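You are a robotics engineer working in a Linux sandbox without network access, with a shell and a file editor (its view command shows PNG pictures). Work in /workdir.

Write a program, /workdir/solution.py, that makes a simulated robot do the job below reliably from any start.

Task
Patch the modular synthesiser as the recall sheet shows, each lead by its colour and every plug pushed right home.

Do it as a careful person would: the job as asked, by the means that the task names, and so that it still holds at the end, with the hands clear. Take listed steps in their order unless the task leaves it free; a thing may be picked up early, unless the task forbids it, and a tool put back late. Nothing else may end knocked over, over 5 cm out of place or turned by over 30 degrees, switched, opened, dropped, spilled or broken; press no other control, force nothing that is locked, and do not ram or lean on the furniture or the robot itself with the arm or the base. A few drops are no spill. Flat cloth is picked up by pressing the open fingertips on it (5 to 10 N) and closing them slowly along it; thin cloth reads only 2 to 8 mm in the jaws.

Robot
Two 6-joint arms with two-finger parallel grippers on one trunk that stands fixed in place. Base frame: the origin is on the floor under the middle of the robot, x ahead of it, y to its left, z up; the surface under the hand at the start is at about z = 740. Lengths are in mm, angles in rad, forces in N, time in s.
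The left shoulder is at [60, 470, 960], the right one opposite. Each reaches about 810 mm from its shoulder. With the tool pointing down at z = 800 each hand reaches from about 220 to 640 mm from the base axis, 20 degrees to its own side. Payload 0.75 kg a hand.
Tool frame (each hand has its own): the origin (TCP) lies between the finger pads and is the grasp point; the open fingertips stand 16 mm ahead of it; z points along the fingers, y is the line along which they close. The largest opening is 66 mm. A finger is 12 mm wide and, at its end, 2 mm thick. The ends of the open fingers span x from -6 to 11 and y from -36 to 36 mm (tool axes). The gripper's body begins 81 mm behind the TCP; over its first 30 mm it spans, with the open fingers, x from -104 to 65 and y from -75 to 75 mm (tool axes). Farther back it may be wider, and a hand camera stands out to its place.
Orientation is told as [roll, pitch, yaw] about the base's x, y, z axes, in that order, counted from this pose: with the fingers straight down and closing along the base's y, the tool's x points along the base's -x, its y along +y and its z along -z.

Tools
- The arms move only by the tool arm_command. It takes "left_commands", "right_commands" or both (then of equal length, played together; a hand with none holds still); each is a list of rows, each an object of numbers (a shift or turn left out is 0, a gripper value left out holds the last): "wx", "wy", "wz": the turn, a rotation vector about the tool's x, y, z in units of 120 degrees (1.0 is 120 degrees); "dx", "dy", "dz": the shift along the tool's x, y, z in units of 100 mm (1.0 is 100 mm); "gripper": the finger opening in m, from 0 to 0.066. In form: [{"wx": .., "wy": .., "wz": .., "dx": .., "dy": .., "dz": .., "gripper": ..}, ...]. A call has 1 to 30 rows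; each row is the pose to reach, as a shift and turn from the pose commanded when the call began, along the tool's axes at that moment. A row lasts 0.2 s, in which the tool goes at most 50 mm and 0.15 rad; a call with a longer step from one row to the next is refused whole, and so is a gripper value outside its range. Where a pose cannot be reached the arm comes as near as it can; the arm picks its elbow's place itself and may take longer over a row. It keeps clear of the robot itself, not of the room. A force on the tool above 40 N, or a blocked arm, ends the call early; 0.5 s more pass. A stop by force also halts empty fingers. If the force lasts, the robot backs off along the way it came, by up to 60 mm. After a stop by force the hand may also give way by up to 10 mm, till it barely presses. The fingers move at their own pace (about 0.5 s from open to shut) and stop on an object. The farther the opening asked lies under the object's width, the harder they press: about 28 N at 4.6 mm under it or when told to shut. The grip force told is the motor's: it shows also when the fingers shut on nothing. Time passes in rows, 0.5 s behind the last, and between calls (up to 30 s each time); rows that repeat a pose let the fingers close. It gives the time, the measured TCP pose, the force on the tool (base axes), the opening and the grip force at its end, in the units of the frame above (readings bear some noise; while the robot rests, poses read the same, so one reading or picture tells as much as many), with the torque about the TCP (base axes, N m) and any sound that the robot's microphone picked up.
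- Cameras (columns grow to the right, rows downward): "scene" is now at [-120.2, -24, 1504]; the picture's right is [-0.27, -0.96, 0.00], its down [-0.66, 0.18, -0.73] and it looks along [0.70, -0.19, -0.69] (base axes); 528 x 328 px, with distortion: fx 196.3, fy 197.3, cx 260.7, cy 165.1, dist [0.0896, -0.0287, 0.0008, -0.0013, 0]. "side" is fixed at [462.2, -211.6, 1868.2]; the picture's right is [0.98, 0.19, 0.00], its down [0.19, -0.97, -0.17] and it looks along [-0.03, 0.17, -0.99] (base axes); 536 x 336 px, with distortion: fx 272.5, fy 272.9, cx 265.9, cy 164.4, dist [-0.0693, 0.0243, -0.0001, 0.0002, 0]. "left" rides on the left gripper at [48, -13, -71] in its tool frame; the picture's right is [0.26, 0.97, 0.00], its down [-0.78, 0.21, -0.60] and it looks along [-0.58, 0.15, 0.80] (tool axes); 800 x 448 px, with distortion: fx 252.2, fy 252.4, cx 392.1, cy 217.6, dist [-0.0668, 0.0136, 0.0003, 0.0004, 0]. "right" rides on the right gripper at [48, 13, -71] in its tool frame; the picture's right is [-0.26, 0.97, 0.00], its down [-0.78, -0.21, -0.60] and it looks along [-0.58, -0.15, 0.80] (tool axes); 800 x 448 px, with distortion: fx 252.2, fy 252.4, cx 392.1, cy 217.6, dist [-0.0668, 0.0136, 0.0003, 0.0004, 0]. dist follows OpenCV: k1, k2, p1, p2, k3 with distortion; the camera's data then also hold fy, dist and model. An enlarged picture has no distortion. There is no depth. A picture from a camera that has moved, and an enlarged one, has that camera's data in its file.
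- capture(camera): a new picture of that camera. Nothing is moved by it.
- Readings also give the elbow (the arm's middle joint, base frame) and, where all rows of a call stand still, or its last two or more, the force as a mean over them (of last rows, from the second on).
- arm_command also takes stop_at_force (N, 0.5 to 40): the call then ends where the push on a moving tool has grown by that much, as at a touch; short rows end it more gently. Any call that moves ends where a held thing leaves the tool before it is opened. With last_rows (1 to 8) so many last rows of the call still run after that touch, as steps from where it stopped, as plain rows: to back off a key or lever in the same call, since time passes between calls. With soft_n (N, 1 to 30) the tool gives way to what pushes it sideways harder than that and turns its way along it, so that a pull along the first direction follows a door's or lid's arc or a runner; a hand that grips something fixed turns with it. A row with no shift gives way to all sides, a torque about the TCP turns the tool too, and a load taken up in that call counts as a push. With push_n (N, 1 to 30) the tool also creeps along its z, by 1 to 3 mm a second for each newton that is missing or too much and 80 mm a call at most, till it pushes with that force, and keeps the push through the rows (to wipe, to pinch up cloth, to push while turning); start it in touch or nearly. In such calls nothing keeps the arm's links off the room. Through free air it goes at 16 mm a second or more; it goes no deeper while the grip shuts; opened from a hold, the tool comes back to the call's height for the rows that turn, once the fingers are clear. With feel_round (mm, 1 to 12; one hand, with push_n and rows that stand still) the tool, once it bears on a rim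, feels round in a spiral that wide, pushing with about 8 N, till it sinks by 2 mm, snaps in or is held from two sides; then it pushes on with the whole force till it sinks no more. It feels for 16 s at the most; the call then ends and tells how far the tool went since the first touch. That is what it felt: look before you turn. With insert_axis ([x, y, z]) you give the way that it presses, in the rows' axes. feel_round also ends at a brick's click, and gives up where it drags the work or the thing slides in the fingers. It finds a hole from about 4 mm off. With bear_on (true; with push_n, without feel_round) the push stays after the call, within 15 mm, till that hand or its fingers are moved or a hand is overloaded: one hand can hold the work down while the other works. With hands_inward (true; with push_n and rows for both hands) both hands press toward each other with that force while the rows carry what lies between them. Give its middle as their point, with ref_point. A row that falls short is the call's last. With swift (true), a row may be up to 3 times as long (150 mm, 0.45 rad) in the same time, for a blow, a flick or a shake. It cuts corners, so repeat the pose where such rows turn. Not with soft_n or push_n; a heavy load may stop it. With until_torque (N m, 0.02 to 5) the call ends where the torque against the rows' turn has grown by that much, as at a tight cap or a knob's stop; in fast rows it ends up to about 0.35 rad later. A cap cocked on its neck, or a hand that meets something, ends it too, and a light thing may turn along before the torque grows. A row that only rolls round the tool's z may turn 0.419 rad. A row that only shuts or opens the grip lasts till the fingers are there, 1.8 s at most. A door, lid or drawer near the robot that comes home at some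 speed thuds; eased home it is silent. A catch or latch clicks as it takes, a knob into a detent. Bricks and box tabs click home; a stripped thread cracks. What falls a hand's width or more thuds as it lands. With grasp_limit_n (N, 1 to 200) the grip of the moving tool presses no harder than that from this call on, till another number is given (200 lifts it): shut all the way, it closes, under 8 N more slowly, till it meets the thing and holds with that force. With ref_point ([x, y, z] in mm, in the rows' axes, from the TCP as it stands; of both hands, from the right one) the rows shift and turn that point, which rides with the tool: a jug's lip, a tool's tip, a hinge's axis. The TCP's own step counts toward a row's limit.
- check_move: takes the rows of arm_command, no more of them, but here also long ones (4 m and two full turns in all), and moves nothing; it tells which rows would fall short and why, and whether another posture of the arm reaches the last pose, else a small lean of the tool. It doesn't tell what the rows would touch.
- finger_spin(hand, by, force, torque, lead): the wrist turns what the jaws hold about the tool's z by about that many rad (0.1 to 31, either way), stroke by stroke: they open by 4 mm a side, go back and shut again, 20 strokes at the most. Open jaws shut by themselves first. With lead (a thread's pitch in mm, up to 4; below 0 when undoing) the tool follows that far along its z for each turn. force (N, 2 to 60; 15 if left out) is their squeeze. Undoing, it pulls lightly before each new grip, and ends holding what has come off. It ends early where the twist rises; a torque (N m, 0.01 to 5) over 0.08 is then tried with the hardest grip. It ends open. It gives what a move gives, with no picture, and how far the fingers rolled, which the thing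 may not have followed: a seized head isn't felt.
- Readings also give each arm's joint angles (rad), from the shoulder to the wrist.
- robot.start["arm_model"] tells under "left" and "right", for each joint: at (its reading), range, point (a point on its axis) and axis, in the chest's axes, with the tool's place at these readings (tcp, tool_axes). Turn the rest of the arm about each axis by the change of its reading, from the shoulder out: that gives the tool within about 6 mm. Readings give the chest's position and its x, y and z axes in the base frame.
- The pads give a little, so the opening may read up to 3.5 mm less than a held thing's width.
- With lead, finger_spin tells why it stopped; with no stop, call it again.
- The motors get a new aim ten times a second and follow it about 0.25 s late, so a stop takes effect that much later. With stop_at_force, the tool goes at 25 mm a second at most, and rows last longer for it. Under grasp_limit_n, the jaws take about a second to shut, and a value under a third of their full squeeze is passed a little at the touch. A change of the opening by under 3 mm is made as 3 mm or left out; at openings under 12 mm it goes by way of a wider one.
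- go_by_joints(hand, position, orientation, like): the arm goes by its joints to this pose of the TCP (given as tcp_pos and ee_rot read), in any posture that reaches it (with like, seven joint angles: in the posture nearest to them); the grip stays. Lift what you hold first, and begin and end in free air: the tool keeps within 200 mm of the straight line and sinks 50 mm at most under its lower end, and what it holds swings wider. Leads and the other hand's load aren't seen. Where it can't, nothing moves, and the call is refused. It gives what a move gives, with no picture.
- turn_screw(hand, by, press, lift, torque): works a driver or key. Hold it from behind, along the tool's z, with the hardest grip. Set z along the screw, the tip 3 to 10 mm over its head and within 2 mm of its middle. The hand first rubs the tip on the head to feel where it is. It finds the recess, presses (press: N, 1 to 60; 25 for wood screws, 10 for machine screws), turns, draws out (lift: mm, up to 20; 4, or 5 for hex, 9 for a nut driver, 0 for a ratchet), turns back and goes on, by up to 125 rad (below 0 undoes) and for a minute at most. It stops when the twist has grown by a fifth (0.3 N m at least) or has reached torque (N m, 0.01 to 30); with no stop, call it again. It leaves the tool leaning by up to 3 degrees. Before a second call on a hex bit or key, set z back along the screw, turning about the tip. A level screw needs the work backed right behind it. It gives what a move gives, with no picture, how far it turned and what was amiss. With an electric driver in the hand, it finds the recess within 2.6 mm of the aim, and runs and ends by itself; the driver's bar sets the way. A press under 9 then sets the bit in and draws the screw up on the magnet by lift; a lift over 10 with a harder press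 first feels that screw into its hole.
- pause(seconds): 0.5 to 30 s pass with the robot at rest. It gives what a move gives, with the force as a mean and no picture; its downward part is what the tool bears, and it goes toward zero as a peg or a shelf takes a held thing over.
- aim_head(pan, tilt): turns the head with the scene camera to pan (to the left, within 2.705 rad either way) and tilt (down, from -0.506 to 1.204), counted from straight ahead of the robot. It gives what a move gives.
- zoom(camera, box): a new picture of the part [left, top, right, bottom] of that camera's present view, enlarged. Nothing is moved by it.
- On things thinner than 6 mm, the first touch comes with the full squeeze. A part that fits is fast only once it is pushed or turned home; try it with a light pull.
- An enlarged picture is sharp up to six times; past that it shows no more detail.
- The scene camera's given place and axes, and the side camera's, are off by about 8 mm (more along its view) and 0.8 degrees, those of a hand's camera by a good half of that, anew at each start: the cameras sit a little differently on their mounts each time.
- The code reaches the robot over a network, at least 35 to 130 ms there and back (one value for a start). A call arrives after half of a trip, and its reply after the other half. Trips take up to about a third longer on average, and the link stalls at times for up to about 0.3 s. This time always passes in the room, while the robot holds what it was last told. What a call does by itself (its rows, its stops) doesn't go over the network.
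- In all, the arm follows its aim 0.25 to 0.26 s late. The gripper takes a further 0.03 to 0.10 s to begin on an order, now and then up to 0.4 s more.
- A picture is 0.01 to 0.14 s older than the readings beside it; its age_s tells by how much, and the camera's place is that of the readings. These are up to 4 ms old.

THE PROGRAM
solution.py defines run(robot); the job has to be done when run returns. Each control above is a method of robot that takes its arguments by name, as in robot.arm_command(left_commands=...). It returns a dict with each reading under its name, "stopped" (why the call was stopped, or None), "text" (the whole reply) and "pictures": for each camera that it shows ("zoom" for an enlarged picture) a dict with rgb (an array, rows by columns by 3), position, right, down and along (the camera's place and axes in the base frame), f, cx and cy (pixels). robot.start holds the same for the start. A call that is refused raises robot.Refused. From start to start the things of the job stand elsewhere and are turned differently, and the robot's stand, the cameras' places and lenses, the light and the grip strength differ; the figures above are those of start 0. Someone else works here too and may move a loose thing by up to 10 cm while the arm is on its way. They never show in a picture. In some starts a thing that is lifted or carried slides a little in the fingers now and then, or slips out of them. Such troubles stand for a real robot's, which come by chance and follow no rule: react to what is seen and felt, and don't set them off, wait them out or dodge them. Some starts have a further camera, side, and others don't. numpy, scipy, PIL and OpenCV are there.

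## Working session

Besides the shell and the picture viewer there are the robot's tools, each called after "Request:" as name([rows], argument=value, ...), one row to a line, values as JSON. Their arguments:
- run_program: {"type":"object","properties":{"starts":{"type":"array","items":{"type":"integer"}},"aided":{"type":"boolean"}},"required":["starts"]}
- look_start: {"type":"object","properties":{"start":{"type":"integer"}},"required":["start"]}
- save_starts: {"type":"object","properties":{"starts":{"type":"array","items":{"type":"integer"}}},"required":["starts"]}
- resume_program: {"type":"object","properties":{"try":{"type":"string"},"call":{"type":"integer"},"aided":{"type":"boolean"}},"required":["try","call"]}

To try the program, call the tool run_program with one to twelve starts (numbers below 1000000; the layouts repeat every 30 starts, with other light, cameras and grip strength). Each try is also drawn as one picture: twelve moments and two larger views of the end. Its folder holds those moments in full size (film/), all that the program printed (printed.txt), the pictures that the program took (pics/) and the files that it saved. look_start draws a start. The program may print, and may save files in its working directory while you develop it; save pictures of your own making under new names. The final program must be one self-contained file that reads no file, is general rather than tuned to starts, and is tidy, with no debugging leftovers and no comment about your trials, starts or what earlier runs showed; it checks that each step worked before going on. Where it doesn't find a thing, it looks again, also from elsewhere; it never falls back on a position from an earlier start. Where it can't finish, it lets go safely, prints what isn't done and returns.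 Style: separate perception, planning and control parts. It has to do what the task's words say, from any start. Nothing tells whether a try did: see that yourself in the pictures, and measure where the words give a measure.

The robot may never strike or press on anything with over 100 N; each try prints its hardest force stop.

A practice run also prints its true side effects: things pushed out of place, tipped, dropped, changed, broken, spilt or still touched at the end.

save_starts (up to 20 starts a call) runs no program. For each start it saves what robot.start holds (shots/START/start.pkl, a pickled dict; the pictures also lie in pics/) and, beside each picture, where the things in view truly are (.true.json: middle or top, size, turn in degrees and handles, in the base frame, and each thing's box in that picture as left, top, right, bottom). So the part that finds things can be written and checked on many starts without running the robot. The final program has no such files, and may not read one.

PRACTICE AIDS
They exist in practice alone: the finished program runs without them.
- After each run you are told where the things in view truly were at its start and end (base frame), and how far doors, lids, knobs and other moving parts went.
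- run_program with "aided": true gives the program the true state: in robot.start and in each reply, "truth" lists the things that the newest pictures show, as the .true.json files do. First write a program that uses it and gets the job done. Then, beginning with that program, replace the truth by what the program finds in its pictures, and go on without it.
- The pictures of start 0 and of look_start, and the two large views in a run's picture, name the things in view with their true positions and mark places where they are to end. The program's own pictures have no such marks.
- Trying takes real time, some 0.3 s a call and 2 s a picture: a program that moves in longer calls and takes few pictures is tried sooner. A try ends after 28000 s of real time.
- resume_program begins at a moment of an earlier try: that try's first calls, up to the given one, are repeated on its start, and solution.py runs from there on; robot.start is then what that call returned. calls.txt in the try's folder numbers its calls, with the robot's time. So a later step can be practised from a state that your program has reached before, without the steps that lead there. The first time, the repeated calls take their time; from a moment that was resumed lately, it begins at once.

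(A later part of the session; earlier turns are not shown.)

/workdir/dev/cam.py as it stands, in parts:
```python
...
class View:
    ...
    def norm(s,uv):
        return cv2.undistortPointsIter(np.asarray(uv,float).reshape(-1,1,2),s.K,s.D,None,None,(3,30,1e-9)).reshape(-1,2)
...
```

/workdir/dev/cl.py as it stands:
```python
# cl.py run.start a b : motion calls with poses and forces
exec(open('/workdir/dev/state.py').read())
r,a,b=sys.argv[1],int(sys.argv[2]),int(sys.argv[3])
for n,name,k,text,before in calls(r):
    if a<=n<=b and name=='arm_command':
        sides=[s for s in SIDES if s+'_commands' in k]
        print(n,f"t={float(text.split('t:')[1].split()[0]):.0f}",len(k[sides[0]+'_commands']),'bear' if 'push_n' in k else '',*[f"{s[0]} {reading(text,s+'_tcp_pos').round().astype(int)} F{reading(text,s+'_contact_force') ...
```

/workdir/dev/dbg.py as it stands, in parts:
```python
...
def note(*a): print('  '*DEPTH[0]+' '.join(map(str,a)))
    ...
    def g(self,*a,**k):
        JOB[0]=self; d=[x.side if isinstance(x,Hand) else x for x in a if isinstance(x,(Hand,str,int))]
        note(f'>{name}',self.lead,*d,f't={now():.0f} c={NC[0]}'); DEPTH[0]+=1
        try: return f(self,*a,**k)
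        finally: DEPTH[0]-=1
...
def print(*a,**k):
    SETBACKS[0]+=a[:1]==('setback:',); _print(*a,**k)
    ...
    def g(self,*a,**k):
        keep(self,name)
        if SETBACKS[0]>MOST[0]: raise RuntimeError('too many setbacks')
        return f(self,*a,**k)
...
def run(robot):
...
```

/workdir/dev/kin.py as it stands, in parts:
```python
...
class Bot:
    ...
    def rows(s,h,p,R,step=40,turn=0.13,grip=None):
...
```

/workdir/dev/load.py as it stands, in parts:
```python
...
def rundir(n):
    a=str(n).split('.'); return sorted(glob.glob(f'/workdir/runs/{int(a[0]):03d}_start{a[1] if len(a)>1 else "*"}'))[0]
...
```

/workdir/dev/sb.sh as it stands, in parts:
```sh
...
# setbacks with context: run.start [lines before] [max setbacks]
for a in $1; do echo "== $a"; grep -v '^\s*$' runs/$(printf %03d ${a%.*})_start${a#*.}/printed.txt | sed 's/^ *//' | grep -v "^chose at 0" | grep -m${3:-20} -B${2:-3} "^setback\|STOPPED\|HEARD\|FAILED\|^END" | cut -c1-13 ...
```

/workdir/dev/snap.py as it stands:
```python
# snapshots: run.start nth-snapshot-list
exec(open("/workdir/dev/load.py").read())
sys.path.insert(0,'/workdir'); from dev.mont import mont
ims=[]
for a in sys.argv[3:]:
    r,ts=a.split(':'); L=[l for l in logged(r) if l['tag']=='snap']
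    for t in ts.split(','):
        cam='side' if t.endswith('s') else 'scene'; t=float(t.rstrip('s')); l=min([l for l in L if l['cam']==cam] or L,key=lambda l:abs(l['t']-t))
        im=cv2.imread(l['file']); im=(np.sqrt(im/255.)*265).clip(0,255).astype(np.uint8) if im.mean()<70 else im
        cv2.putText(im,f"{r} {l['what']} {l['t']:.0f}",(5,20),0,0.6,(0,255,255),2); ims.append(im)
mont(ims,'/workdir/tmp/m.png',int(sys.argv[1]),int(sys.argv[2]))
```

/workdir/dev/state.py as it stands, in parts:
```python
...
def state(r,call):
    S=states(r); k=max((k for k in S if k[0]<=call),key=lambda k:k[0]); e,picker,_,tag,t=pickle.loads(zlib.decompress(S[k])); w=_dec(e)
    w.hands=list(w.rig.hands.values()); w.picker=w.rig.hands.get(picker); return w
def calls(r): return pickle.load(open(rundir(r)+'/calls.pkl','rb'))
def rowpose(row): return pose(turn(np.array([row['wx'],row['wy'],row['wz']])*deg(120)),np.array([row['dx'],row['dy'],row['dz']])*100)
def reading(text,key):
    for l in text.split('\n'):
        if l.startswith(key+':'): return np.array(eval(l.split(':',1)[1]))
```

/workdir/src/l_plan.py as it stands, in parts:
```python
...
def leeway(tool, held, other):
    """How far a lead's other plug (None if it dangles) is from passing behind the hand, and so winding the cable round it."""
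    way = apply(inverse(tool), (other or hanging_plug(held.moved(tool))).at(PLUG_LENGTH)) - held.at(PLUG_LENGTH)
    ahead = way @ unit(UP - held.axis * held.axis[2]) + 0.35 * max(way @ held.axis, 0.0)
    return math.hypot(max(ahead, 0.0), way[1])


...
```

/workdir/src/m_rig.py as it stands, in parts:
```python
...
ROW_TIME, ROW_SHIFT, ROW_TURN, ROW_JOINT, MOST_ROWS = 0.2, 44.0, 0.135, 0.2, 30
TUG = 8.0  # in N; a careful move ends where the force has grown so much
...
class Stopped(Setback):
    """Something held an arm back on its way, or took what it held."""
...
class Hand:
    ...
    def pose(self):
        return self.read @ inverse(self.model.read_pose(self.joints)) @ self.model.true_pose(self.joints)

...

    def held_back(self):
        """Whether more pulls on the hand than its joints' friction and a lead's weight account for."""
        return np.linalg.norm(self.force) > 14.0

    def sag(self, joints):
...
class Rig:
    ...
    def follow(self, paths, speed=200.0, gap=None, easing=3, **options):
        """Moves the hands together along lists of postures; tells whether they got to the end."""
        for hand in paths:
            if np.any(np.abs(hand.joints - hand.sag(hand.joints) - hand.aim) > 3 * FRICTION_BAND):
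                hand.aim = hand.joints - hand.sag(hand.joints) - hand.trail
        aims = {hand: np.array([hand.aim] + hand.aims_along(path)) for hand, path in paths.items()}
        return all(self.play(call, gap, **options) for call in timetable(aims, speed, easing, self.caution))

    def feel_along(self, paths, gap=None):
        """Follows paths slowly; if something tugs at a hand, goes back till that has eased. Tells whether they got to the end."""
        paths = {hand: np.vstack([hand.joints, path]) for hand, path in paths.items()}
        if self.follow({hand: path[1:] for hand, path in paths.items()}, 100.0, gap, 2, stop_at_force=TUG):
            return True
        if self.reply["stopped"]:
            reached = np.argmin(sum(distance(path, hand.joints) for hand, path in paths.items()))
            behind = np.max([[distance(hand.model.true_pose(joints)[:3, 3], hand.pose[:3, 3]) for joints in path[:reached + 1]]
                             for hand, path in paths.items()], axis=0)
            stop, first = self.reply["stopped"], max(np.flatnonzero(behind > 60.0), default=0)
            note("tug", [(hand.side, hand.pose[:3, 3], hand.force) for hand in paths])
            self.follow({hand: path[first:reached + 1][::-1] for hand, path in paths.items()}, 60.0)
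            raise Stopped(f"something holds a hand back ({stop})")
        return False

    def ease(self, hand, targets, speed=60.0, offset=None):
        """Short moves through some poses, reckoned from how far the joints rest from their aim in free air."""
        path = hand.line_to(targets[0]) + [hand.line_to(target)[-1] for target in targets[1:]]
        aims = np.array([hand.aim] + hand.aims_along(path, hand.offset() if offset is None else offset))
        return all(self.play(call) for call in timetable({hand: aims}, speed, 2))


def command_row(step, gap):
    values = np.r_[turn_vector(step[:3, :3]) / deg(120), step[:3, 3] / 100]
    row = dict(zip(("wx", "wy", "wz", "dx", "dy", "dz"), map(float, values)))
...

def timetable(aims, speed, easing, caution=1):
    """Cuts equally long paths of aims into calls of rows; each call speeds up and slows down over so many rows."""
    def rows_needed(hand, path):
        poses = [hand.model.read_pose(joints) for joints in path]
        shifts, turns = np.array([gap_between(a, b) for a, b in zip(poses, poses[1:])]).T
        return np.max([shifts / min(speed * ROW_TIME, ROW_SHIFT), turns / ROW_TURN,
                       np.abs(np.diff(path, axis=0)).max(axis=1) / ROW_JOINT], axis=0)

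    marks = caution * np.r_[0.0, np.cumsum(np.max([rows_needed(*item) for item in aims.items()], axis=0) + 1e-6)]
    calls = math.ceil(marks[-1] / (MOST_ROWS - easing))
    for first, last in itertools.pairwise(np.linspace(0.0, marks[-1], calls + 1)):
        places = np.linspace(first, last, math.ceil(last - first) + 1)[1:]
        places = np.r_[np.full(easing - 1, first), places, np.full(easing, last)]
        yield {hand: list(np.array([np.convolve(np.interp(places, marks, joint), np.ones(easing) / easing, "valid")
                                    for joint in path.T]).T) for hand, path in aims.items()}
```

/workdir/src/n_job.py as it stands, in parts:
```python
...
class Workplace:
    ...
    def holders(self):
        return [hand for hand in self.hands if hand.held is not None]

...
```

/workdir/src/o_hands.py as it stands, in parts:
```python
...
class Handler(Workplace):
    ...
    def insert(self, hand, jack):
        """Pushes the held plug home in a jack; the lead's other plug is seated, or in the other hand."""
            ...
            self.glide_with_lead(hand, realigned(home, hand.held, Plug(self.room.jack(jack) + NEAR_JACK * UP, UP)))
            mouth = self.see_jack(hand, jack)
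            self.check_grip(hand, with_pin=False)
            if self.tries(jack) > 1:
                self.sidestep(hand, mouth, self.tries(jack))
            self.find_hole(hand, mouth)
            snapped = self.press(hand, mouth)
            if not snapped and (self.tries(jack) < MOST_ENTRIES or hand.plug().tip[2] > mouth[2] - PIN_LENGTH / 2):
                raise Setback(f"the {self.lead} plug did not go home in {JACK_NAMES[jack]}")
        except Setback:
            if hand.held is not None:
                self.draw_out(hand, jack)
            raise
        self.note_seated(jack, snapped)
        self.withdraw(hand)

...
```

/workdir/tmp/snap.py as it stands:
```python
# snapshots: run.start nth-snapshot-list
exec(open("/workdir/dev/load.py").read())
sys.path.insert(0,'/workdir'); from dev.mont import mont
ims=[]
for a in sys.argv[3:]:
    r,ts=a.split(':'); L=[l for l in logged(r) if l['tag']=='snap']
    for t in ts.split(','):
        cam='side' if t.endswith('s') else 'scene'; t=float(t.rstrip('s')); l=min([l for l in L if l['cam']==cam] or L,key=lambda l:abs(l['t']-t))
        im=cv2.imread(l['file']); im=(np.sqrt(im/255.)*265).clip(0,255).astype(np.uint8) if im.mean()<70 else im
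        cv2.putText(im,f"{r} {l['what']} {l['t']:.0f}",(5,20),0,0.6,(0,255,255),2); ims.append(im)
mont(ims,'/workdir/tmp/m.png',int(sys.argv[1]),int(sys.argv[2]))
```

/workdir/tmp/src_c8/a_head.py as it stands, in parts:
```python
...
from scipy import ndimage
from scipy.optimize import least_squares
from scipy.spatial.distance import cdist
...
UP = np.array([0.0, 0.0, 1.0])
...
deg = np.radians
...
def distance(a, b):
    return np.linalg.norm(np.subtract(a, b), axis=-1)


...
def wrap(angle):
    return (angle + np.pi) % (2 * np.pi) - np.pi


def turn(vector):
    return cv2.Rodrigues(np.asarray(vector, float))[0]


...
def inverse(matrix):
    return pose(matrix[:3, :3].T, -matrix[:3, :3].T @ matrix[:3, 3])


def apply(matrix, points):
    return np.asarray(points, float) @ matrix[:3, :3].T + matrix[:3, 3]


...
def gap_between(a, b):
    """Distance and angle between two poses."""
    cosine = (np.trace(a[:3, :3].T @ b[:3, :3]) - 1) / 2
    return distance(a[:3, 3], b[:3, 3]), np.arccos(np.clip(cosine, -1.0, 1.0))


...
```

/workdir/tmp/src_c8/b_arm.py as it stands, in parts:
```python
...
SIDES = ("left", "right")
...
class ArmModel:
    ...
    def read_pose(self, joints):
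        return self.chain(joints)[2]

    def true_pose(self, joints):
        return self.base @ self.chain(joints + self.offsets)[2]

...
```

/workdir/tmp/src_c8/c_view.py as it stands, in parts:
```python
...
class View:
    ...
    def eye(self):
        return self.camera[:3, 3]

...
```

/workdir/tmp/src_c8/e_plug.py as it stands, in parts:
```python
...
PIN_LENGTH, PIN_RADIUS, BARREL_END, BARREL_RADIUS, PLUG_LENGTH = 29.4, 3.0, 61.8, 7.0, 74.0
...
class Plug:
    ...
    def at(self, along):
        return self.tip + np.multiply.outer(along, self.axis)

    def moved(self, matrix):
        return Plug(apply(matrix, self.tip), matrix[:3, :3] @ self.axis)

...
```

View /workdir/tmp/m.png

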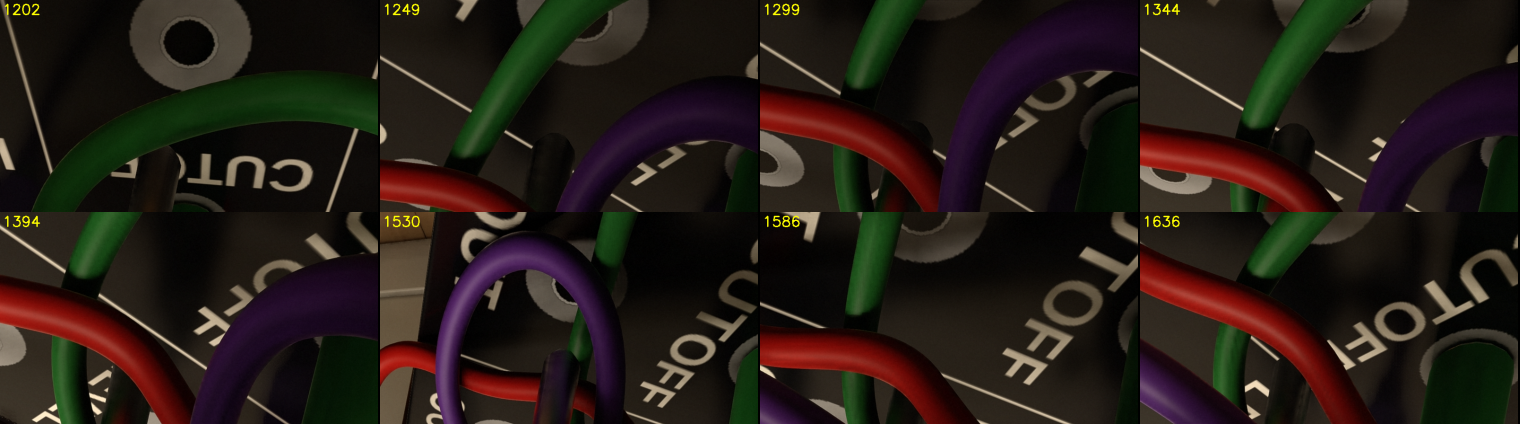

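```bash
cd /workdir; for s in 126 145 122 127 162; do echo "== $s"; grep -E "^ *>(insert|recover)|^ *tug" runs/063_start$s/printed.txt | sed 's/array//g; s/  */ /g' | grep -B1 -A1 tug | grep -v '^--' | cut -c1-70; done
```

```text
== 126
 >insert white left 1 t=607 c=353
 tug [('left', ([396.6, 82.1, 821.8]), ([-0.6, 1.7, 0.4]))]
 >recover white t=684 c=401
 tug [('left', ([399.4, 81.4, 821.2]), ([-0.2, -1.6, -0.1]))]
 >insert red right 7 t=758 c=446
 >insert blue right 3 t=989 c=582
 tug [('right', ([386.3, 14.3, 823.7]), ([-0.7, 0.6, 1.2]))]
 >recover blue t=1081 c=647
 tug [('right', ([388.1, 13.8, 824.8]), ([-2.2, -2.2, 1.9]))]
 >insert blue right 13 t=1132 c=670
== 145
 >insert purple right 11 t=1222 c=675
 tug [('right', ([ 386.7, -186.7, 820.4]), ([ 2. , 0.6, -0.5]))]
 >recover purple t=1258 c=700
== 122
 >insert white right 6 t=222 c=132
 tug [('right', ([319.2, -82.2, 825.3]), ([-0.9, 1.4, 0.1]))]
 >recover white t=259 c=155
== 127
 >insert white right 6 t=571 c=345
 tug [('right', ([414.6, -70.5, 826.6]), ([-0.5, -1.6, 0.6]))]
 >recover white t=619 c=371
== 162
 >insert yellow left 2 t=414 c=257
 tug [('left', ([444.2, 126.1, 821.4]), ([-0.7, -0.1, 1.1]))]
 >recover yellow t=469 c=282
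 tug [('left', ([446.3, 128.7, 823.6]), ([-0.4, 0.6, 0.6]))]
 tug [('left', ([441.4, 120.1, 817.5]), ([-0.5, -1.1, -1.2]))]
 >recover yellow t=516 c=311
 >insert yellow left 0 t=567 c=334
 tug [('left', ([462. , 188.6, 828. ]), ([-1.9, 1.1, 1.4]))]
 >recover yellow t=614 c=359
```

```bash
cd /workdir; python3 dev/snap.py 4 440 63.126:684,684s,1081,1081s 63.145:1258,1258s 63.122:259,259s 63.127:619,619s 63.162:469,469s,614,614s
```

```text
(no output)
```

View /workdir/tmp/m.png

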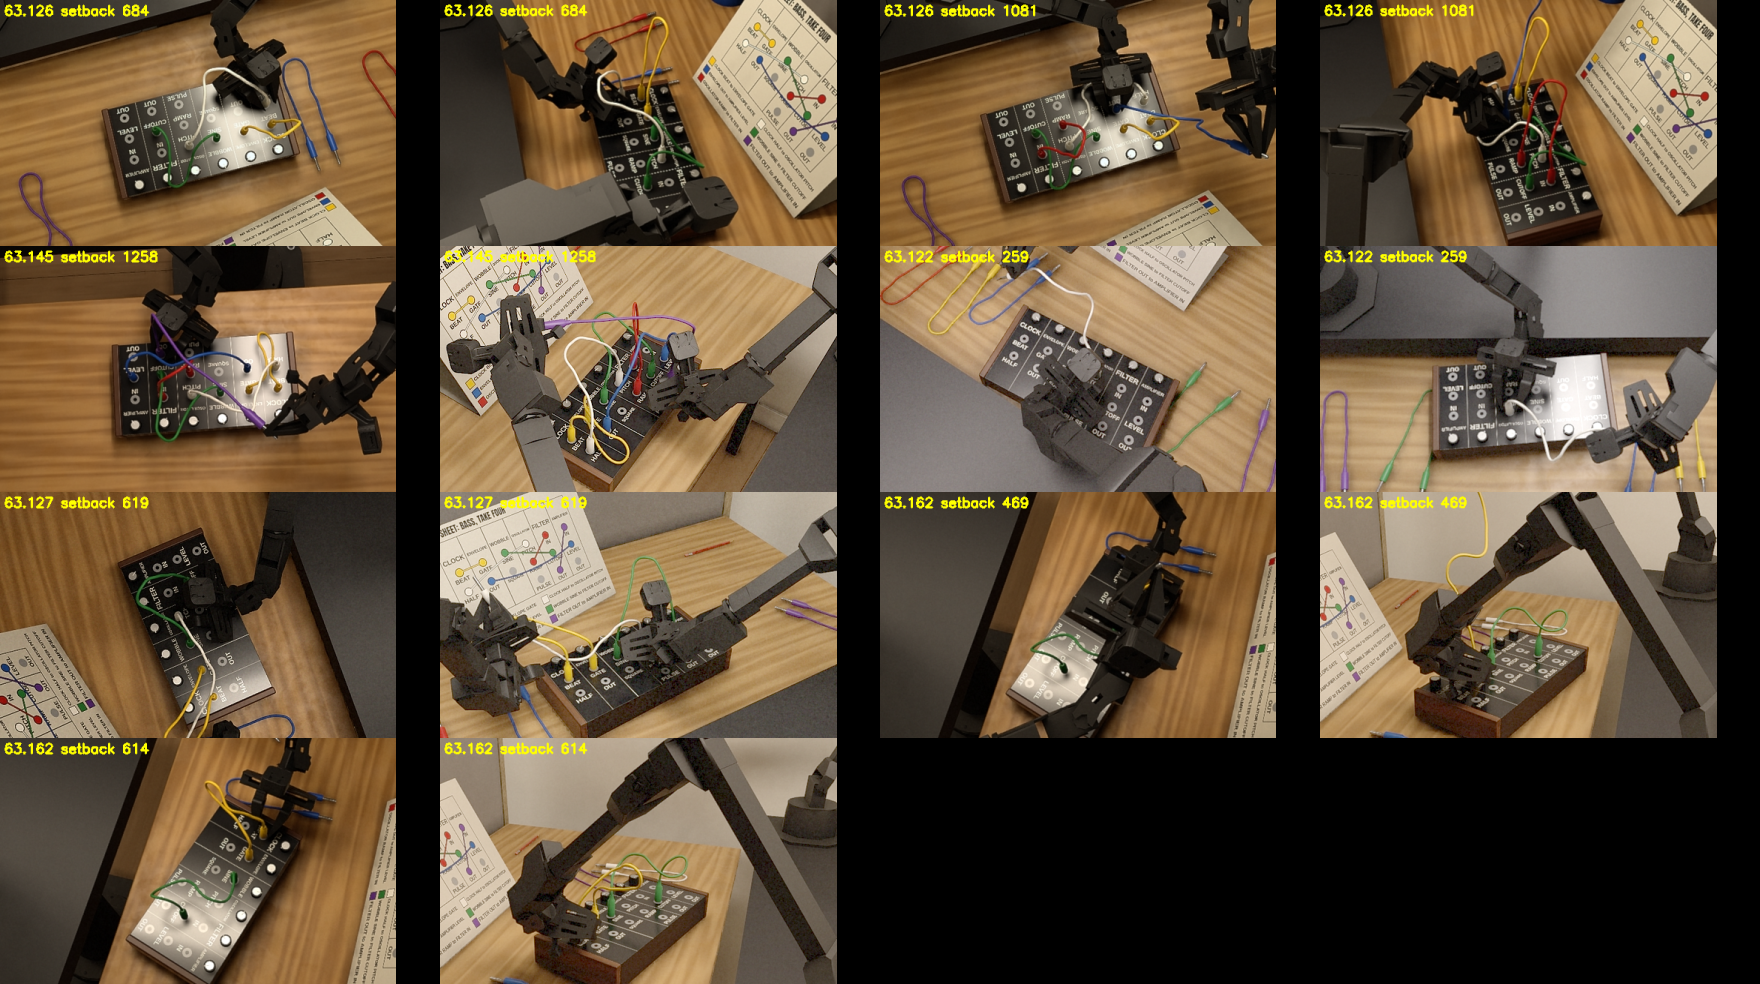

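```bash
cd /workdir; cat dev/state.py; cat > dev/wrap.py <<'E'
# wrap.py run.start statecall a b : the other plug's end in each holder's tool frame, along the calls
exec(open('/workdir/dev/state.py').read())
r,sc,a,b=sys.argv[1],*map(int,sys.argv[2:5]); w=state(r,sc); H=w.rig.hands
for n,name,k,text,before in calls(r):
    if a<=n<=b and name=='arm_command' and 'push_n' not in k:
        m=max(len(k.get(s+'_commands',[])) for s in SIDES)
        for i in sorted(set(range(2,m,3))|{m-1}):
            T={}
            for s in SIDES:
                aim,j=before[s]; P=H[s].model.true_pose(j)
                if s+'_commands' in k:
                    row=k[s+'_commands'][i]; S=pose(turn(np.array([row[x] for x in ('wx','wy','wz')])*deg(120)),np.array([row[x] for x in ('dx','dy','dz')])*100)
                    P=H[s].model.true_pose(j)@S
                T[s]=P
            pl={s:H[s].held.moved(T[s]) for s in SIDES}; s,o=sys.argv[5],[x for x in SIDES if x!=sys.argv[5]][0]
            e=apply(inverse(T[s]),pl[o].at(PLUG_LENGTH)); ax=T[s][:3,:3].T@pl[o].axis; g=T[s][:3,:3].T@-UP
            print(n,i,'end',e.round().astype(int),'axis',ax.round(1),'down',g.round(1),'lee %.0f'%leeway(T[s],H[s].held,pl[o]),'dist %.0f'%distance(pl[s].at(PLUG_LENGTH),pl[o].at(PLUG_LENGTH)))
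E
grep -E "^ *>(take|insert|hang) purple" runs/063_start145/printed.txt; python3 dev/wrap.py 63.136 666 660 680 right
```

```text
exec(open("/workdir/dev/load.py").read())
import zlib
exec(open('/workdir/dev/dbg.py').read().split('import base64, zlib')[1].split('def keep')[0])
def states(r): return pickle.load(open(rundir(r)+'/states.pkl','rb'))
def state(r,call):
    S=states(r); k=max((k for k in S if k[0]<=call),key=lambda k:k[0]); e,picker,_,tag,t=pickle.loads(zlib.decompress(S[k])); w=_dec(e)
    w.hands=list(w.rig.hands.values()); w.picker=w.rig.hands.get(picker); return w
def calls(r): return pickle.load(open(rundir(r)+'/calls.pkl','rb'))
def rowpose(row): return pose(turn(np.array([row['wx'],row['wy'],row['wz']])*deg(120)),np.array([row['dx'],row['dy'],row['dz']])*100)
def reading(text,key):
    for l in text.split('\n'):
        if l.startswith(key+':'): return np.array(eval(l.split(':',1)[1]))
  >hang purple left t=1172 c=634
  >take purple right 11 t=1175 c=636
  >hang purple left t=1200 c=659
  >take purple right 11 t=1206 c=661
  >insert purple right 11 t=1222 c=675
  >insert purple right 12 t=1308 c=723
661 2 end [-278   21 -171] axis [ 0.3 -0.6  0.8] down [ 0.8 -0.   0.6] lee 147 dist 305
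661 5 end [-283   26 -202] axis [ 0.3 -0.6  0.8] down [ 0.8 -0.   0.6] lee 136 dist 328
661 6 end [-283   26 -202] axis [ 0.3 -0.6  0.8] down [ 0.8 -0.   0.6] lee 136 dist 328
663 2 end [-283   28 -230] axis [ 0.3 -0.6  0.8] down [ 0.8 -0.   0.6] lee 121 dist 345
663 4 end [-283   28 -236] axis [ 0.3 -0.6  0.8] down [ 0.8 -0.   0.6] lee 118 dist 349
665 1 end [-283   29 -238] axis [ 0.3 -0.6  0.8] down [ 0.8 -0.   0.6] lee 117 dist 350
667 2 end [-241   16 -220] axis [ 0.3 -0.5  0.8] down [0.8 0.  0.6] lee 87 dist 306
667 5 end [-201   20 -201] axis [ 0.3 -0.5  0.8] down [0.8 0.1 0.6] lee 63 dist 265
667 8 end [-169   33 -176] axis [ 0.2 -0.5  0.8] down [0.8 0.2 0.6] lee 55 dist 227
667 11 end [-149   63 -152] axis [ 0.2 -0.5  0.8] down [0.8 0.1 0.6] lee 74 dist 202
667 14 end [-132  101 -125] axis [ 0.2 -0.6  0.8] down [0.8 0.1 0.6] lee 109 dist 191
667 17 end [-127  142  -98] axis [ 0.1 -0.7  0.7] down [0.8 0.  0.6] lee 151 dist 199
667 20 end [-144  186  -71] axis [ 0.2 -0.8  0.6] down [0.8 0.  0.6] lee 203 dist 232
667 22 end [-147  193  -66] axis [ 0.2 -0.8  0.6] down [0.8 0.  0.6] lee 211 dist 238
672 2 end [-167  196 -120] axis [ 0.2 -0.8  0.5] down [ 0.8 -0.   0.7] lee 210 dist 269
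672 5 end [-174  198 -118] axis [ 0.2 -0.8  0.6] down [ 0.8 -0.   0.7] lee 214 dist 273
672 6 end [-174  198 -118] axis [ 0.2 -0.8  0.6] down [ 0.8 -0.   0.7] lee 214 dist 273
675 2 end [-169  202 -110] axis [ 0.2 -0.8  0.5] down [0.8 0.  0.6] lee 217 dist 271
676 2 end [-169  198 -110] axis [ 0.2 -0.8  0.6] down [0.8 0.  0.6] lee 214 dist 268
677 2 end [-169  197 -109] axis [ 0.2 -0.8  0.6] down [0.8 0.  0.6] lee 213 dist 266
678 2 end [-172  198 -113] axis [ 0.2 -0.8  0.6] down [ 0.8 -0.   0.6] lee 214 dist 270
679 2 end [-178  190 -114] axis [ 0.2 -0.8  0.6] down [ 0.8 -0.   0.6] lee 209 dist 268
679 3 end [-178  190 -114] axis [ 0.2 -0.8  0.6] down [ 0.8 -0.   0.6] lee 209 dist 268
680 2 end [-173  195 -112] axis [ 0.2 -0.8  0.6] down [0.8 0.  0.6] lee 212 dist 269
```

```bash
cd /workdir; cat > dev/wraps.py <<'E'
# wraps.py runs.. : for two-holder inserts, how far the cable could reach round the housing
exec(open('/workdir/dev/state.py').read())
import re
PT=np.array([-85.,0,-150])
for r in sys.argv[1:]:
    txt=open(rundir(r)+'/printed.txt').read(); C=calls(r); out=[]
    for m in re.finditer(r'>insert (\w+) (\w+) (\d+) t=(\d+) c=(\d+)',txt):
        col,s,j,t,c=m.groups(); c=int(c); w=state(r,c); H=w.rig.hands
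        if len(w.holders())<2: continue
        o=[x for x in SIDES if x!=s][0]; R=[]
        for n,name,k,text,before in C:
            if n<=c or name!='arm_command': continue
            if 'push_n' in k: break
            for i in range(max(len(k.get(x+'_commands',[])) for x in SIDES)):
                T={x:H[x].model.true_pose(before[x][1])@(rowpose(k[x+'_commands'][i]) if x+'_commands' in k else np.eye(4)) for x in SIDES}
                pl={x:H[x].held.moved(T[x]) for x in SIDES}; d=distance(pl[s].at(74.),pl[o].at(74.))
                B=apply(inverse(T[s]),pl[o].at(74.)); B2=apply(inverse(T[o]),pl[s].at(74.))
                R.append((distance(H[s].held.at(74.),PT)+distance(PT,B)-345,distance(H[o].held.at(74.),PT)+distance(PT,B2)-345,d,leeway(T[s],H[s].held,pl[o])))
        R=np.array(R); k=R[:,0].argmin()
        out.append(f'{col[0]}{j}{s[0]}:{R[k,0]:.0f}/{R[:,1].min():.0f} d{R[:,2].min():.0f} L{R[k,3]:.0f}')
    print(r,' | '.join(out))
E
python3 dev/wraps.py 63.{124,126,135,136,158,162,125,145,122,130,127} 60.{129,100,61,63,67,71,74,118,132,115,128,65}
```

```text
63.124 g4l:22/6 d244 L136 | y0r:-9/256 d238 L154 | w6r:17/25 d214 L171 | r7r:-10/288 d241 L160 | p11r:-15/270 d241 L141 | b3r:18/269 d231 L174
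63.126 y0r:-5/295 d241 L155 | g4l:100/-82 d230 L282 | w6r:37/12 d240 L175 | r7r:-30/284 d229 L146 | b3r:17/223 d241 L155 | b3r:19/230 d230 L198 | p11l:-45/-45 d200 L64 | p11l:80/-42 d207 L247
63.135 g10l:-31/238 d229 L128 | y2l:-14/314 d235 L165 | w6l:-59/238 d231 L82 | r7r:-67/267 d231 L80 | b3l:-15/-23 d213 L167 | p11l:-65/-37 d187 L112
63.136 y0r:-36/260 d205 L143 | y0r:-36/261 d204 L142 | g4l:-41/209 d201 L134 | w6l:12/268 d249 L158 | r7r:4/312 d249 L171 | p11r:-105/269 d189 L64 | b3r:-32/312 d245 L141
63.158 g4l:43/13 d238 L213 | w6r:22/32 d253 L181 | r7r:-14/317 d250 L165 | p11l:102/-9 d214 L281 | b3l:23/59 d210 L193 | y0l:17/311 d255 L173
63.162 g4l:66/24 d251 L249 | y2l:-56/257 d254 L71 | w6l:-3/288 d247 L155 | r7r:39/300 d266 L168 | p12r:65/-43 d204 L249 | b3l:41/56 d236 L222
63.125 g10l:-41/305 d237 L131 | y0r:-14/306 d234 L164 | w6r:34/10 d234 L204 | r7r:-13/285 d221 L168 | b3r:8/288 d266 L155 | p11l:100/-63 d232 L268
63.145 g4l:97/-25 d232 L276 | y0l:51/15 d243 L233 | w6r:34/-36 d261 L184 | r7r:23/290 d250 L163 | b3r:5/250 d254 L157 | p11r:-46/310 d225 L91
63.122 w6r:24/-81 d207 L201 | g4l:99/-57 d215 L281 | r7r:-41/282 d234 L127 | p11r:1/280 d256 L165 | b3l:-60/16 d246 L83 | y2l:-4/233 d217 L155
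63.130 g10l:-35/323 d262 L114 | y0l:-17/-26 d215 L156 | w6l:23/284 d232 L184 | r7r:25/282 d256 L163 | b3l:87/-60 d216 L234 | p11l:7/8 d235 L167
63.127 g10l:-10/285 d229 L173 | y0r:13/276 d242 L171 | w6r:71/-1 d230 L241 | r7r:-2/250 d261 L161 | b3r:6/259 d246 L153 | p11l:89/-11 d236 L259
60.129 y0l:-37/7 d220 L116 | g4l:-14/286 d228 L158 | w1l:38/7 d235 L186 | r7r:-65/281 d231 L88 | b3r:-8/286 d242 L172 | b3r:-7/286 d242 L179 | p11l:36/-23 d249 L182
60.100 g4l:-16/34 d240 L76 | y0l:-47/19 d224 L125 | w1l:-26/250 d230 L145 | r7r:-6/320 d256 L154 | b3r:-6/295 d260 L57 | p11l:18/3 d218 L177
60.61 g4l:76/-43 d223 L264 | y0r:18/318 d272 L164 | w1l:-7/-26 d227 L175 | r7r:-16/254 d277 L101 | b3r:18/276 d267 L179 | p11l:102/-46 d212 L284
60.63 g10l:-16/299 d247 L155 | y0r:-46/272 d238 L73 | w1l:-7/201 d240 L169 | r7r:14/299 d247 L169 | b3r:4/256 d242 L133 | p11r:-26/219 d240 L152
60.67 g10l:-21/297 d241 L141 | y0r:-5/260 d231 L164 | w1l:32/34 d233 L210 | r7r:-7/309 d263 L154 | b3r:7/284 d258 L153 | p11l:101/-59 d232 L284 | p11l:130/-23 d247 L256
60.71 g4l:-8/274 d230 L163 | w1l:-35/-8 d215 L144 | r7r:23/301 d243 L206 | y0l:-3/41 d229 L169 | b3l:52/6 d244 L229 | p11l:42/-27 d271 L176
60.74 y0l:-57/292 d242 L94 | g10l:1/284 d247 L146 | w1l:-9/241 d234 L159 | w1l:-15/265 d227 L178 | r7r:-6/288 d216 L160 | b3l:10/42 d219 L194 | p11l:65/-96 d150 L192
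60.118 g4l:51/32 d240 L236 | r7r:-44/315 d237 L119 | p11r:-10/332 d231 L158 | p11r:-35/332 d231 L141 | p11r:-8/314 d225 L173 | b3l:-67/25 d235 L92 | w1l:-53/289 d241 L90 | y2l:-9/226 d252 L170
60.132 g4l:64/41 d265 L253 | y2l:-35/270 d246 L74 | w1l:21/213 d235 L183 | r7l:13/38 d237 L180 | p11l:31/-9 d264 L174 | b3l:28/25 d255 L169
60.115 g4l:29/-45 d225 L213 | y0l:90/7 d224 L242 | w1l:68/-5 d240 L243 | r7r:-8/257 d247 L152 | b3r:22/258 d261 L172 | p11r:-72/252 d176 L107 | p11r:-72/252 d176 L108 | p11l:-23/-14 d232 L137
60.128 g4l:10/-9 d244 L125 | w1l:-18/-1 d189 L162 | r7r:11/317 d260 L168 | p11l:94/-30 d232 L244 | b3r:-52/267 d244 L75
60.65 g4l:-6/285 d239 L162 | w1l:-6/300 d247 L155 | r7r:3/301 d255 L159 | p11r:-31/258 d255 L136
```

```bash
cd /workdir; sed -n 17,27p runs/063_start148/printed.txt | sed 's/  */ /g' | cut -c1-120; sed -n 143,183p runs/063_start148/printed.txt | sed 's/  */ /g' | cut -c1-170; python3 dev/cl.py 63.148 66 72; python3 dev/cl.py 63.148 231 245; python3 dev/snap.py 3 520 63.148:150s,349s,400s,150,349,400
```

```text
 holds at 50.4 slant -91.9 [-0.2 10. ] 12.0
 grip#22 right 0.3 0.93
 holds at 50.3 slant -92.0 [-0.2 10.1] 12.0
 >hoist green right t=107 c=67
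 anchor [ 395.7 -232.2 745. ]
 hoist 13 30
 hoisted True [ 304.4 -295.6 1235.4] [-0.2 -1.6 -2.3] 12.0
 panel check 0.05 [-10.7 11.4] 0.81 [-56.4 -15. ] 20.3
setback: the synthesiser has been shifted
 grip#23 right 0.3 0.38
setback: the green plug does not show in the right hand
 push 14 11.1 [-0.3 -3.7 13.2] False
 push 19 0.1 [-0.4 -2.8 16. ] True
>take_stock green right False t=349 c=215
 lying right {'white': [[486, -359, 748], [485, -404, 748]], 'purple': [[423, -511, 748], [435, -468, 748]]} {'white': 0.0, 'purple': 0.0}
>patch_lead yellow t=355 c=219
 plan yellow [('right', 0), ('right', 2)]
 >pick yellow left t=357 c=220
 chose at 31.57
 fit#71 0.85 [-0.1 -1.8 2.8] 1.6
 fit#72 0.91 [-0.3 -0.2 -0.6] 0.5
 fit#73 0.95 [-0.2 -0.3 -0.5] 0.1
 down [-0.4 1.1 -1.6] [-3.7 2.5 0.3]
 grip#74 left 1.5 0.61
 holds at 51.2 slant -89.5 [-0.6 8.6] 12.2
 grip#75 left 0.3 0.57
 holds at 51.5 slant -89.6 [-0.6 8.6] 12.2
 >hoist yellow left t=371 c=233
 anchor [447.7 49.6 745. ]
 hoist 13 30
 STOPPED stopped in row 5 (left hand): the arm was blocked; the commanded pose is now the measured 
 hoisted False [408.9 97.9 914.6] [ 0.2 -0.6 -3.8] 12.0
 hoist 20 30
 STOPPED stopped in row 10 (left hand): the arm was blocked; the commanded pose is now the measured
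 hoisted False [386.8 118.8 915.4] [ 1.6 -1.4 -5.2] 12.0
 hoist 27 30
 HEARD heard: thud
 STOPPED stopped in row 16 (left hand): the held thing left the tool; the commanded pose is now the
 hoisted False [ 271.9 235.5 1238.7] [-0.8 0.5 -2.8] 0.0
setback: the yellow lead did not come out from under the synthesiser
 >recover yellow t=392 c=244
 panel check 0.05 [-9.9 2. ] 0.62 [-51.2 20.6] 16.5
setback: the synthesiser has been shifted
>take_stock yellow left False t=398 c=252
 lying left {'blue': [[413, 276, 747], [413, 229, 747]], 'red': [[533, 305, 747], [515, 346, 747]]} {'blue': 0.0, 'red': 1.3}
>take_stock yellow right False t=404 c=256
 lying right {'white': [[485, -359, 748], [485, -404, 748]], 'purple': [[423, -512, 748], [435, -469, 748]]} {'white': 0.0, 'purple': 0.0}
>take_stock yellow left True t=412 c=261
 lying left {'blue': [[413, 277, 747], [413, 229, 747]], 'red': [[532, 305, 747], [515, 346, 747]], 'yellow': [[262, 144, 747], [226, 136, 806]]} {'blue': 0.0, 'red': 0.0
>take_stock yellow right True t=433 c=274
 lying right {'white': [[486, -359, 748], [486, -404, 748]], 'purple': [[424, -512, 748], [436, -469, 748]]} {'white': 0.0, 'purple': 0.0}
>patch_lead yellow t=456 c=287
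66 t=107 5  r [ 517 -282  769] F[-1  1 -1] g12
68 t=112 23  r [ 347 -262  948] F[  1   2 -13] g12
69 t=117 23  r [ 303 -297 1235] F[ 0 -2 -2] g12
72 t=122 13  r [ 479 -399 1196] F[-3 -1 -3] g12
232 t=371 5  l [556 193 774] F[ 0  1 -3] g12
234 t=377 24  l [410  96 911] F[  7  -6 -17] g12
235 t=378 24  l [406 101 912] F[ 0 -1 -4] g12 stopped in row 5 (left hand): the arm was blocked;
236 t=381 29  l [384 122 913] F[ 2 -1 -5] g12 stopped in row 10 (left hand): the arm was blocked
237 t=385 17  l [ 329  174 1041] F[  2  -2 -16] g12
238 t=389 17  l [ 270  238 1235] F[-1  0 -3] g0 heard: thud stopped in row 16 (left hand): the held thing left
239 t=390 1  l [ 270  238 1235] F[ 0 -1  1] g36
240 t=392 6  l [ 251  258 1283] F[-1  1 -3] g36
245 t=393 1  l [ 251  258 1284] F[-1  1 -2] g36
```

View /workdir/tmp/m.png

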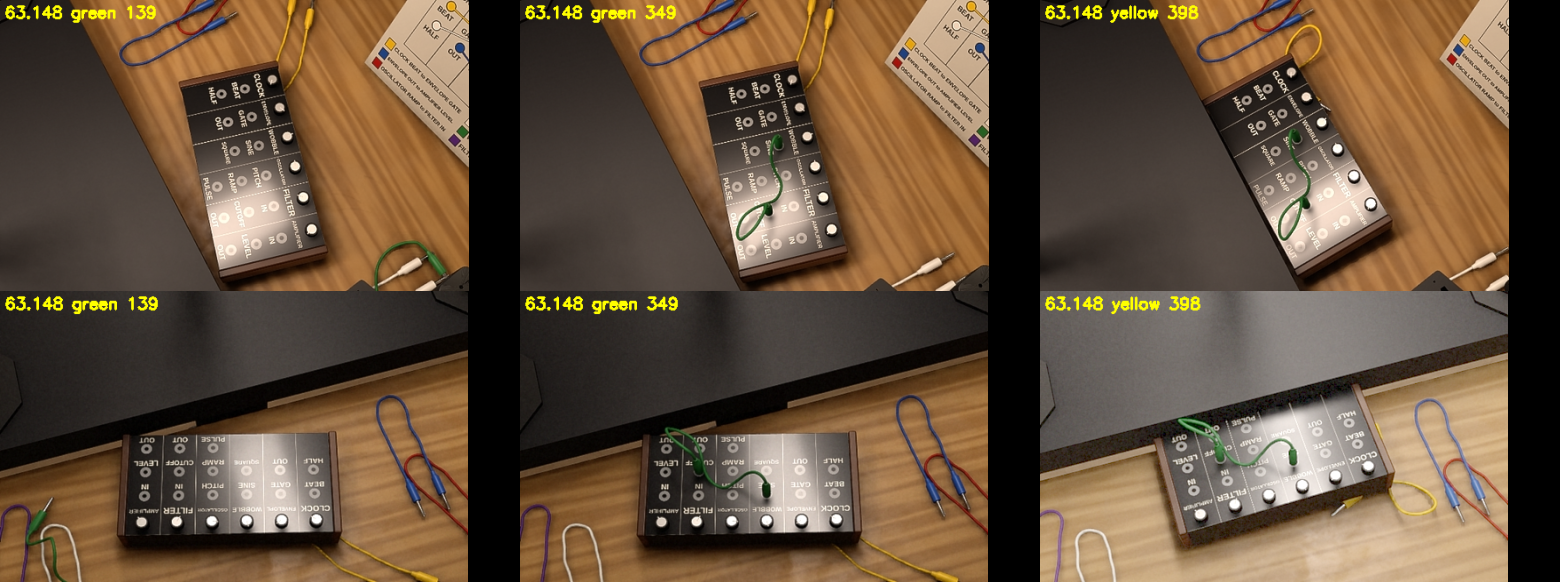

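```bash
cd /workdir; for r in 060_start118 060_start132 060_start128 060_start129 063_start158 063_start162; do echo == $r; grep -E "^panel |^ *panel \[|>hoist|anchor|^ *hoist|setback: the synth" -A0 runs/$r/printed.txt | sed 's/  */ /g' | cut -c1-90 | head -12;  grep -A3 hoisted runs/$r/printed.txt | grep "panel check" | head -3; done
```

```text
== 060_start118
 panel [361.4 -55.2 800. ] 4.76250829524568 0.6802207701124382
--
 >hoist green right t=108 c=65
 anchor [ 389.3 -233.7 745. ]
 hoist 13 30
 hoisted True [ 298.9 -298.2 1234.3] [-1.4 -1.7 -3.5] 12.0
--
setback: the synthesiser has been shifted
--
 >hoist yellow left t=420 c=259
 anchor [450.5 54.7 745. ]
 hoist 13 30
  panel check 0.06 [-13.3  10.6] 0.75 [-55.6 -15.6] 19.7
== 060_start132
 panel [420. 56.9 800. ] -3.9100421087218287 0.47220537923479755
--
 >hoist green right t=116 c=70
 anchor [ 467.9 -127.1 745. ]
 hoist 13 30
 hoisted True [ 376. -196.5 1240.5] [-2.6 -2.3 -3.5] 12.2
--
setback: the synthesiser has been shifted
--
 >hoist green right t=177 c=113
 anchor [ 391.2 -140.1 745. ]
 hoist 13 30
  panel check 0.69 [0. 0.]
== 060_start128
 panel [395.9 -47.9 800. ] 0.07303008463020745 0.6813878000619266
--
 >hoist green right t=104 c=64
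 anchor [ 388.9 -228.4 745. ]
 hoist 13 30
 hoisted True [ 298.1 -292.1 1234.1] [-0.8 -0.5 -2.3] 12.1
--
setback: the synthesiser has been shifted
--
 >hoist blue left t=921 c=607
 anchor [430.2 157. 745. ]
 hoist 13 30
  panel check 0.80 [0. 0.]
== 060_start129
 panel [392. 11.7 800. ] 5.205659506174676 0.5442455200556281
--
 >hoist blue left t=798 c=486
 anchor [488. 141.1 745. ]
 hoist 20 30
--
 hoisted False [484.3 165.1 824.3] [-2.3 1.8 -0.7] 12.2
 hoist 27 30
 hoisted True [ 292.1 292.4 1236.2] [-0.6 0.1 -2.4] 12.2
--
setback: the synthesiser has been shifted
== 063_start158
 panel [396. -48.3 800. ] 0.22252784450629573 0.5622294836753322
--
 >hoist green right t=104 c=64
 anchor [ 398.1 -228.6 745. ]
 hoist 13 30
 hoisted True [ 304.6 -291.2 1236.2] [-2. -1. -2.6] 12.2
--
setback: the synthesiser has been shifted
  panel check 0.57 [0. 0.]
== 063_start162
 panel [419.4 57.2 800. ] -3.920990558826827 0.32262291095597145
--
 >hoist green right t=104 c=66
 anchor [ 476.2 -127.3 745. ]
 hoist 13 30
 hoisted True [ 386.2 -197. 1234.1] [-3.1 -2.4 -4.2] 12.2
--
setback: the synthesiser has been shifted
--
setback: the synthesiser has been shifted
--
setback: the synthesiser has been shifted
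  panel check 0.07 [-13.8  -7.6] 0.73 [-40.2  -3.6] 14.2
  panel check 0.37 [-2.6  8.8] 0.43 [-3.   8.1] 3.7
```

```bash
cd /workdir; for r in runs/0{49,50,60,63}_start*; do c=$(grep -h "did not go home\|does not find the hole" $r/printed.txt | sed 's/setback: the //; s/ plug did not go home in//' | sort | uniq -c | tr -s ' ' | tr '\n' ';'); [ -n "$c" ] && echo "${r#runs/} $c"; done; python3 - <<'E'
exec(open('/workdir/dev/state.py').read())
F=[]
for s in (124,126,135,136,158,162,125,145,122,130,127):
    for n,name,k,text,before in calls(f'63.{s}'):
        if name=='arm_command' and 'push_n' not in k and 'stopped' not in text:
            for sd in SIDES:
                if sd+'_commands' in k:
                    p=reading(text,sd+'_tcp_pos'); g=float(reading(text,sd+'_finger_gap'))
                    if 830<p[2]<1000 and g>20: F.append((np.linalg.norm(reading(text,sd+'_contact_force')),s,n))
F.sort(); print(len(F),np.percentile([f[0] for f in F],[50,90,99]),[(round(f,1),s,n) for f,s,n in F[-8:]])
E
```

```text
049_start47  1 red FILTER IN;
049_start48  1 red FILTER IN;
049_start55  1 red FILTER IN;
049_start56  3 white OSCILLATOR PITCH;
049_start57  2 white OSCILLATOR PITCH;
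050_start102  1 purple plug does not find the hole;
050_start60  1 blue ENVELOPE OUT; 2 yellow ENVELOPE GATE;
050_start85  1 white OSCILLATOR PITCH;
050_start99  1 white CLOCK HALF;
060_start115  2 blue AMPLIFIER LEVEL; 1 purple AMPLIFIER IN;
060_start118  2 purple FILTER OUT;
060_start65  1 white OSCILLATOR PITCH;
060_start67  1 purple plug does not find the hole;
060_start74  1 white CLOCK HALF;
063_start136  1 yellow plug does not find the hole;
063_start148  3 purple FILTER OUT; 1 purple plug does not find the hole; 5 red OSCILLATOR RAMP; 1 red plug does not find the hole;
063_start162  7 purple FILTER OUT;
601 [2.82 4.46 6.41] [(np.float64(6.3), 135, 13), (np.float64(6.4), 126, 35), (np.float64(6.5), 162, 16), (np.float64(6.5), 125, 35), (np.float64(6.5), 130, 4), (np.float64(6.6), 136, 710), (np.float64(6.9), 124, 27), (np.float64(8.0), 122, 510)]
```

```bash
cd /workdir; cp -r src tmp/src_c9; cat dev/ed.py; python3 - <<'E'
import sys; sys.path.insert(0,'/workdir')
from dev.ed import *
s=open('/workdir/src/m_rig.py').read()
a=s.index('    def feel_along('); b=s.index('    def ease(')
s=s[:a]+'''    def feel_along(self, paths, gap=None):
        """Follows paths slowly; if something tugs at a hand, goes back till that has eased. Tells whether they got to the end.

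        The joints' friction trips the force stop too; a true tug is still there when the hand rests a little farther on.
        """
        def part(first, last, order=1):
            return {hand: path[first:last][::order] for hand, path in paths.items()}

        paths, reached = in_short_steps(paths), 0
        count = len(next(iter(paths.values())))
        while reached < count - 1 and not self.follow(part(reached + 1, count), 100.0, gap, 2, stop_at_force=TUG):
            if "as much as was asked" not in (self.reply["stopped"] or ""):
                return False
            reached = max(reached, np.argmin(sum(distance(path, hand.joints) for hand, path in paths.items())))
            for reached in range(reached + 1, min(reached + 5, count)):
                went_on = self.follow(part(reached, reached + 1), 60.0, gap, 2)
                note("feel", [(hand.side, hand.pose[:3, 3].round().tolist(), round(float(np.linalg.norm(hand.force)), 1)) for hand in paths])
                if not went_on or any(hand.held_back(TUG + 1.5) for hand in paths):
                    note("tug", [(hand.side, hand.pose[:3, 3], hand.force) for hand in paths])
                    self.follow(part(max(reached - 11, 0), reached, -1), 60.0)
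                    raise Stopped("something holds a hand back")
        return True

'''+s[b:]
s=s.replace('''    def held_back(self):
        """Whether more pulls on the hand than its joints' friction and a lead's weight account for."""
        return np.linalg.norm(self.force) > 14.0
''','''    def held_back(self, limit=14.0):
        """Whether more pulls on the hand than its joints' friction and a lead's weight account for."""
        return np.linalg.norm(self.force) > limit
''')
a=s.index('def timetable(')
s=s[:a]+'''def steps_needed(hand, path, shift, angle, joint):
    """Each leg of a path, counted in steps with these limits to the tool's shift and turn and to any joint's."""
    poses = [hand.model.read_pose(joints) for joints in path]
    gaps = np.array([gap_between(a, b) for a, b in zip(poses, poses[1:])])
    return np.c_[gaps / (shift, angle), np.abs(np.diff(path, axis=0)) / joint].max(axis=1)


def step_marks(paths, *limits):
    """How many steps lead to each posture of some equally long paths that are gone along together."""
    return np.r_[0.0, np.cumsum(np.max([steps_needed(hand, path, *limits) for hand, path in paths.items()], axis=0) + 1e-6)]


def in_short_steps(paths):
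    """Some equally long paths, from where the hands are, in steps of a few millimetres."""
    paths = {hand: np.vstack([hand.joints, path]) for hand, path in paths.items()}
    marks = step_marks(paths, 6.0, 0.04, 0.1)
    places = np.linspace(0.0, marks[-1], math.ceil(marks[-1]) + 1)
    return {hand: interp1d(marks, path, axis=0)(places) for hand, path in paths.items()}


def timetable(aims, speed, easing, caution=1):
    """Cuts equally long paths of aims into calls of rows; each call speeds up and slows down over so many rows."""
    marks = caution * step_marks(aims, min(speed * ROW_TIME, ROW_SHIFT), ROW_TURN, ROW_JOINT)
    calls = math.ceil(marks[-1] / (MOST_ROWS - easing))
    for first, last in itertools.pairwise(np.linspace(0.0, marks[-1], calls + 1)):
        places = np.linspace(first, last, math.ceil(last - first) + 1)[1:]
        places = np.r_[np.full(easing - 1, first), places, np.full(easing, last)]
        yield {hand: list(np.array([np.convolve(np.interp(places, marks, joint), np.ones(easing) / easing, "valid")
                                    for joint in path.T]).T) for hand, path in aims.items()}


'''
open('/workdir/src/m_rig.py','w').write(s)
s=open('/workdir/src/a_head.py').read()
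s=s.replace('from scipy.optimize','from scipy.interpolate import interp1d\nfrom scipy.optimize')
open('/workdir/src/a_head.py','w').write(s)
E
cat dev/hk.sh; cat dev/ex29.py; cat dev/res.py
```

```text
def _f(f): return '/workdir/'+(f if f.endswith('.py') else f'src/{f}.py')
def sub(f,a,b,n=1):
    f=_f(f); s=open(f).read(); assert s.count(a)>=1,(f,a); open(f,'w').write(s.replace(a,b,n))
def cut(f,a,b,new):
    f=_f(f); s=open(f).read(); i=s.index(a); j=s.index(b,i) if b else len(s); open(f,'w').write(s[:i]+new+s[j:])
#!/bin/bash
# hk.sh run.start statecall side jack
cd /workdir; python3 dev/res.py $1 $2 ex29; echo "EXP=('$3',$4)" >> solution.py

def job(w,tag):
    side,jack=EXP; hand=w.rig.hands[side]; st=w.rig.robot.start
    w.rig.reply=st
    for h in w.hands: h.take(st); h.forget_aim()
    w.note_seated(jack,True); before=w.room.panel
    try:
        w.withdraw(hand); w.rest(hand)
    except Setback as s:
        print('setback:',s); snapshot(w,'caught'); w.recover()
    note('at',hand.pose[:3,3],hand.force)
    with attempt(): w.check_panel()
    note('moved',w.room.panel[:3,3]-before[:3,3])
# usage: res.py run.start [call [exNN]] : lists the kept states, or builds a solution.py that goes on from one
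import sys,pickle,base64,glob,os
a=sys.argv[1].split('.'); d=sorted(glob.glob(f'/workdir/runs/{int(a[0]):03d}_start{a[1] if len(a)>1 else "*"}'))[0]; S=pickle.load(open(d+'/states.pkl','rb'))
if len(sys.argv)<3: print(' '.join(f'{c}{t[0]}' for c,t in S)); sys.exit()
k=[k for k in S if k[0]==int(sys.argv[2])][-1]; os.system('/workdir/dev/mk.sh '+(sys.argv[3] if len(sys.argv)>3 else ''))
open('/workdir/solution.py','a').write('\nRESUME=%r\n'%base64.b64encode(S[k]).decode()); print(os.path.basename(d),k,len(S[k]))
```

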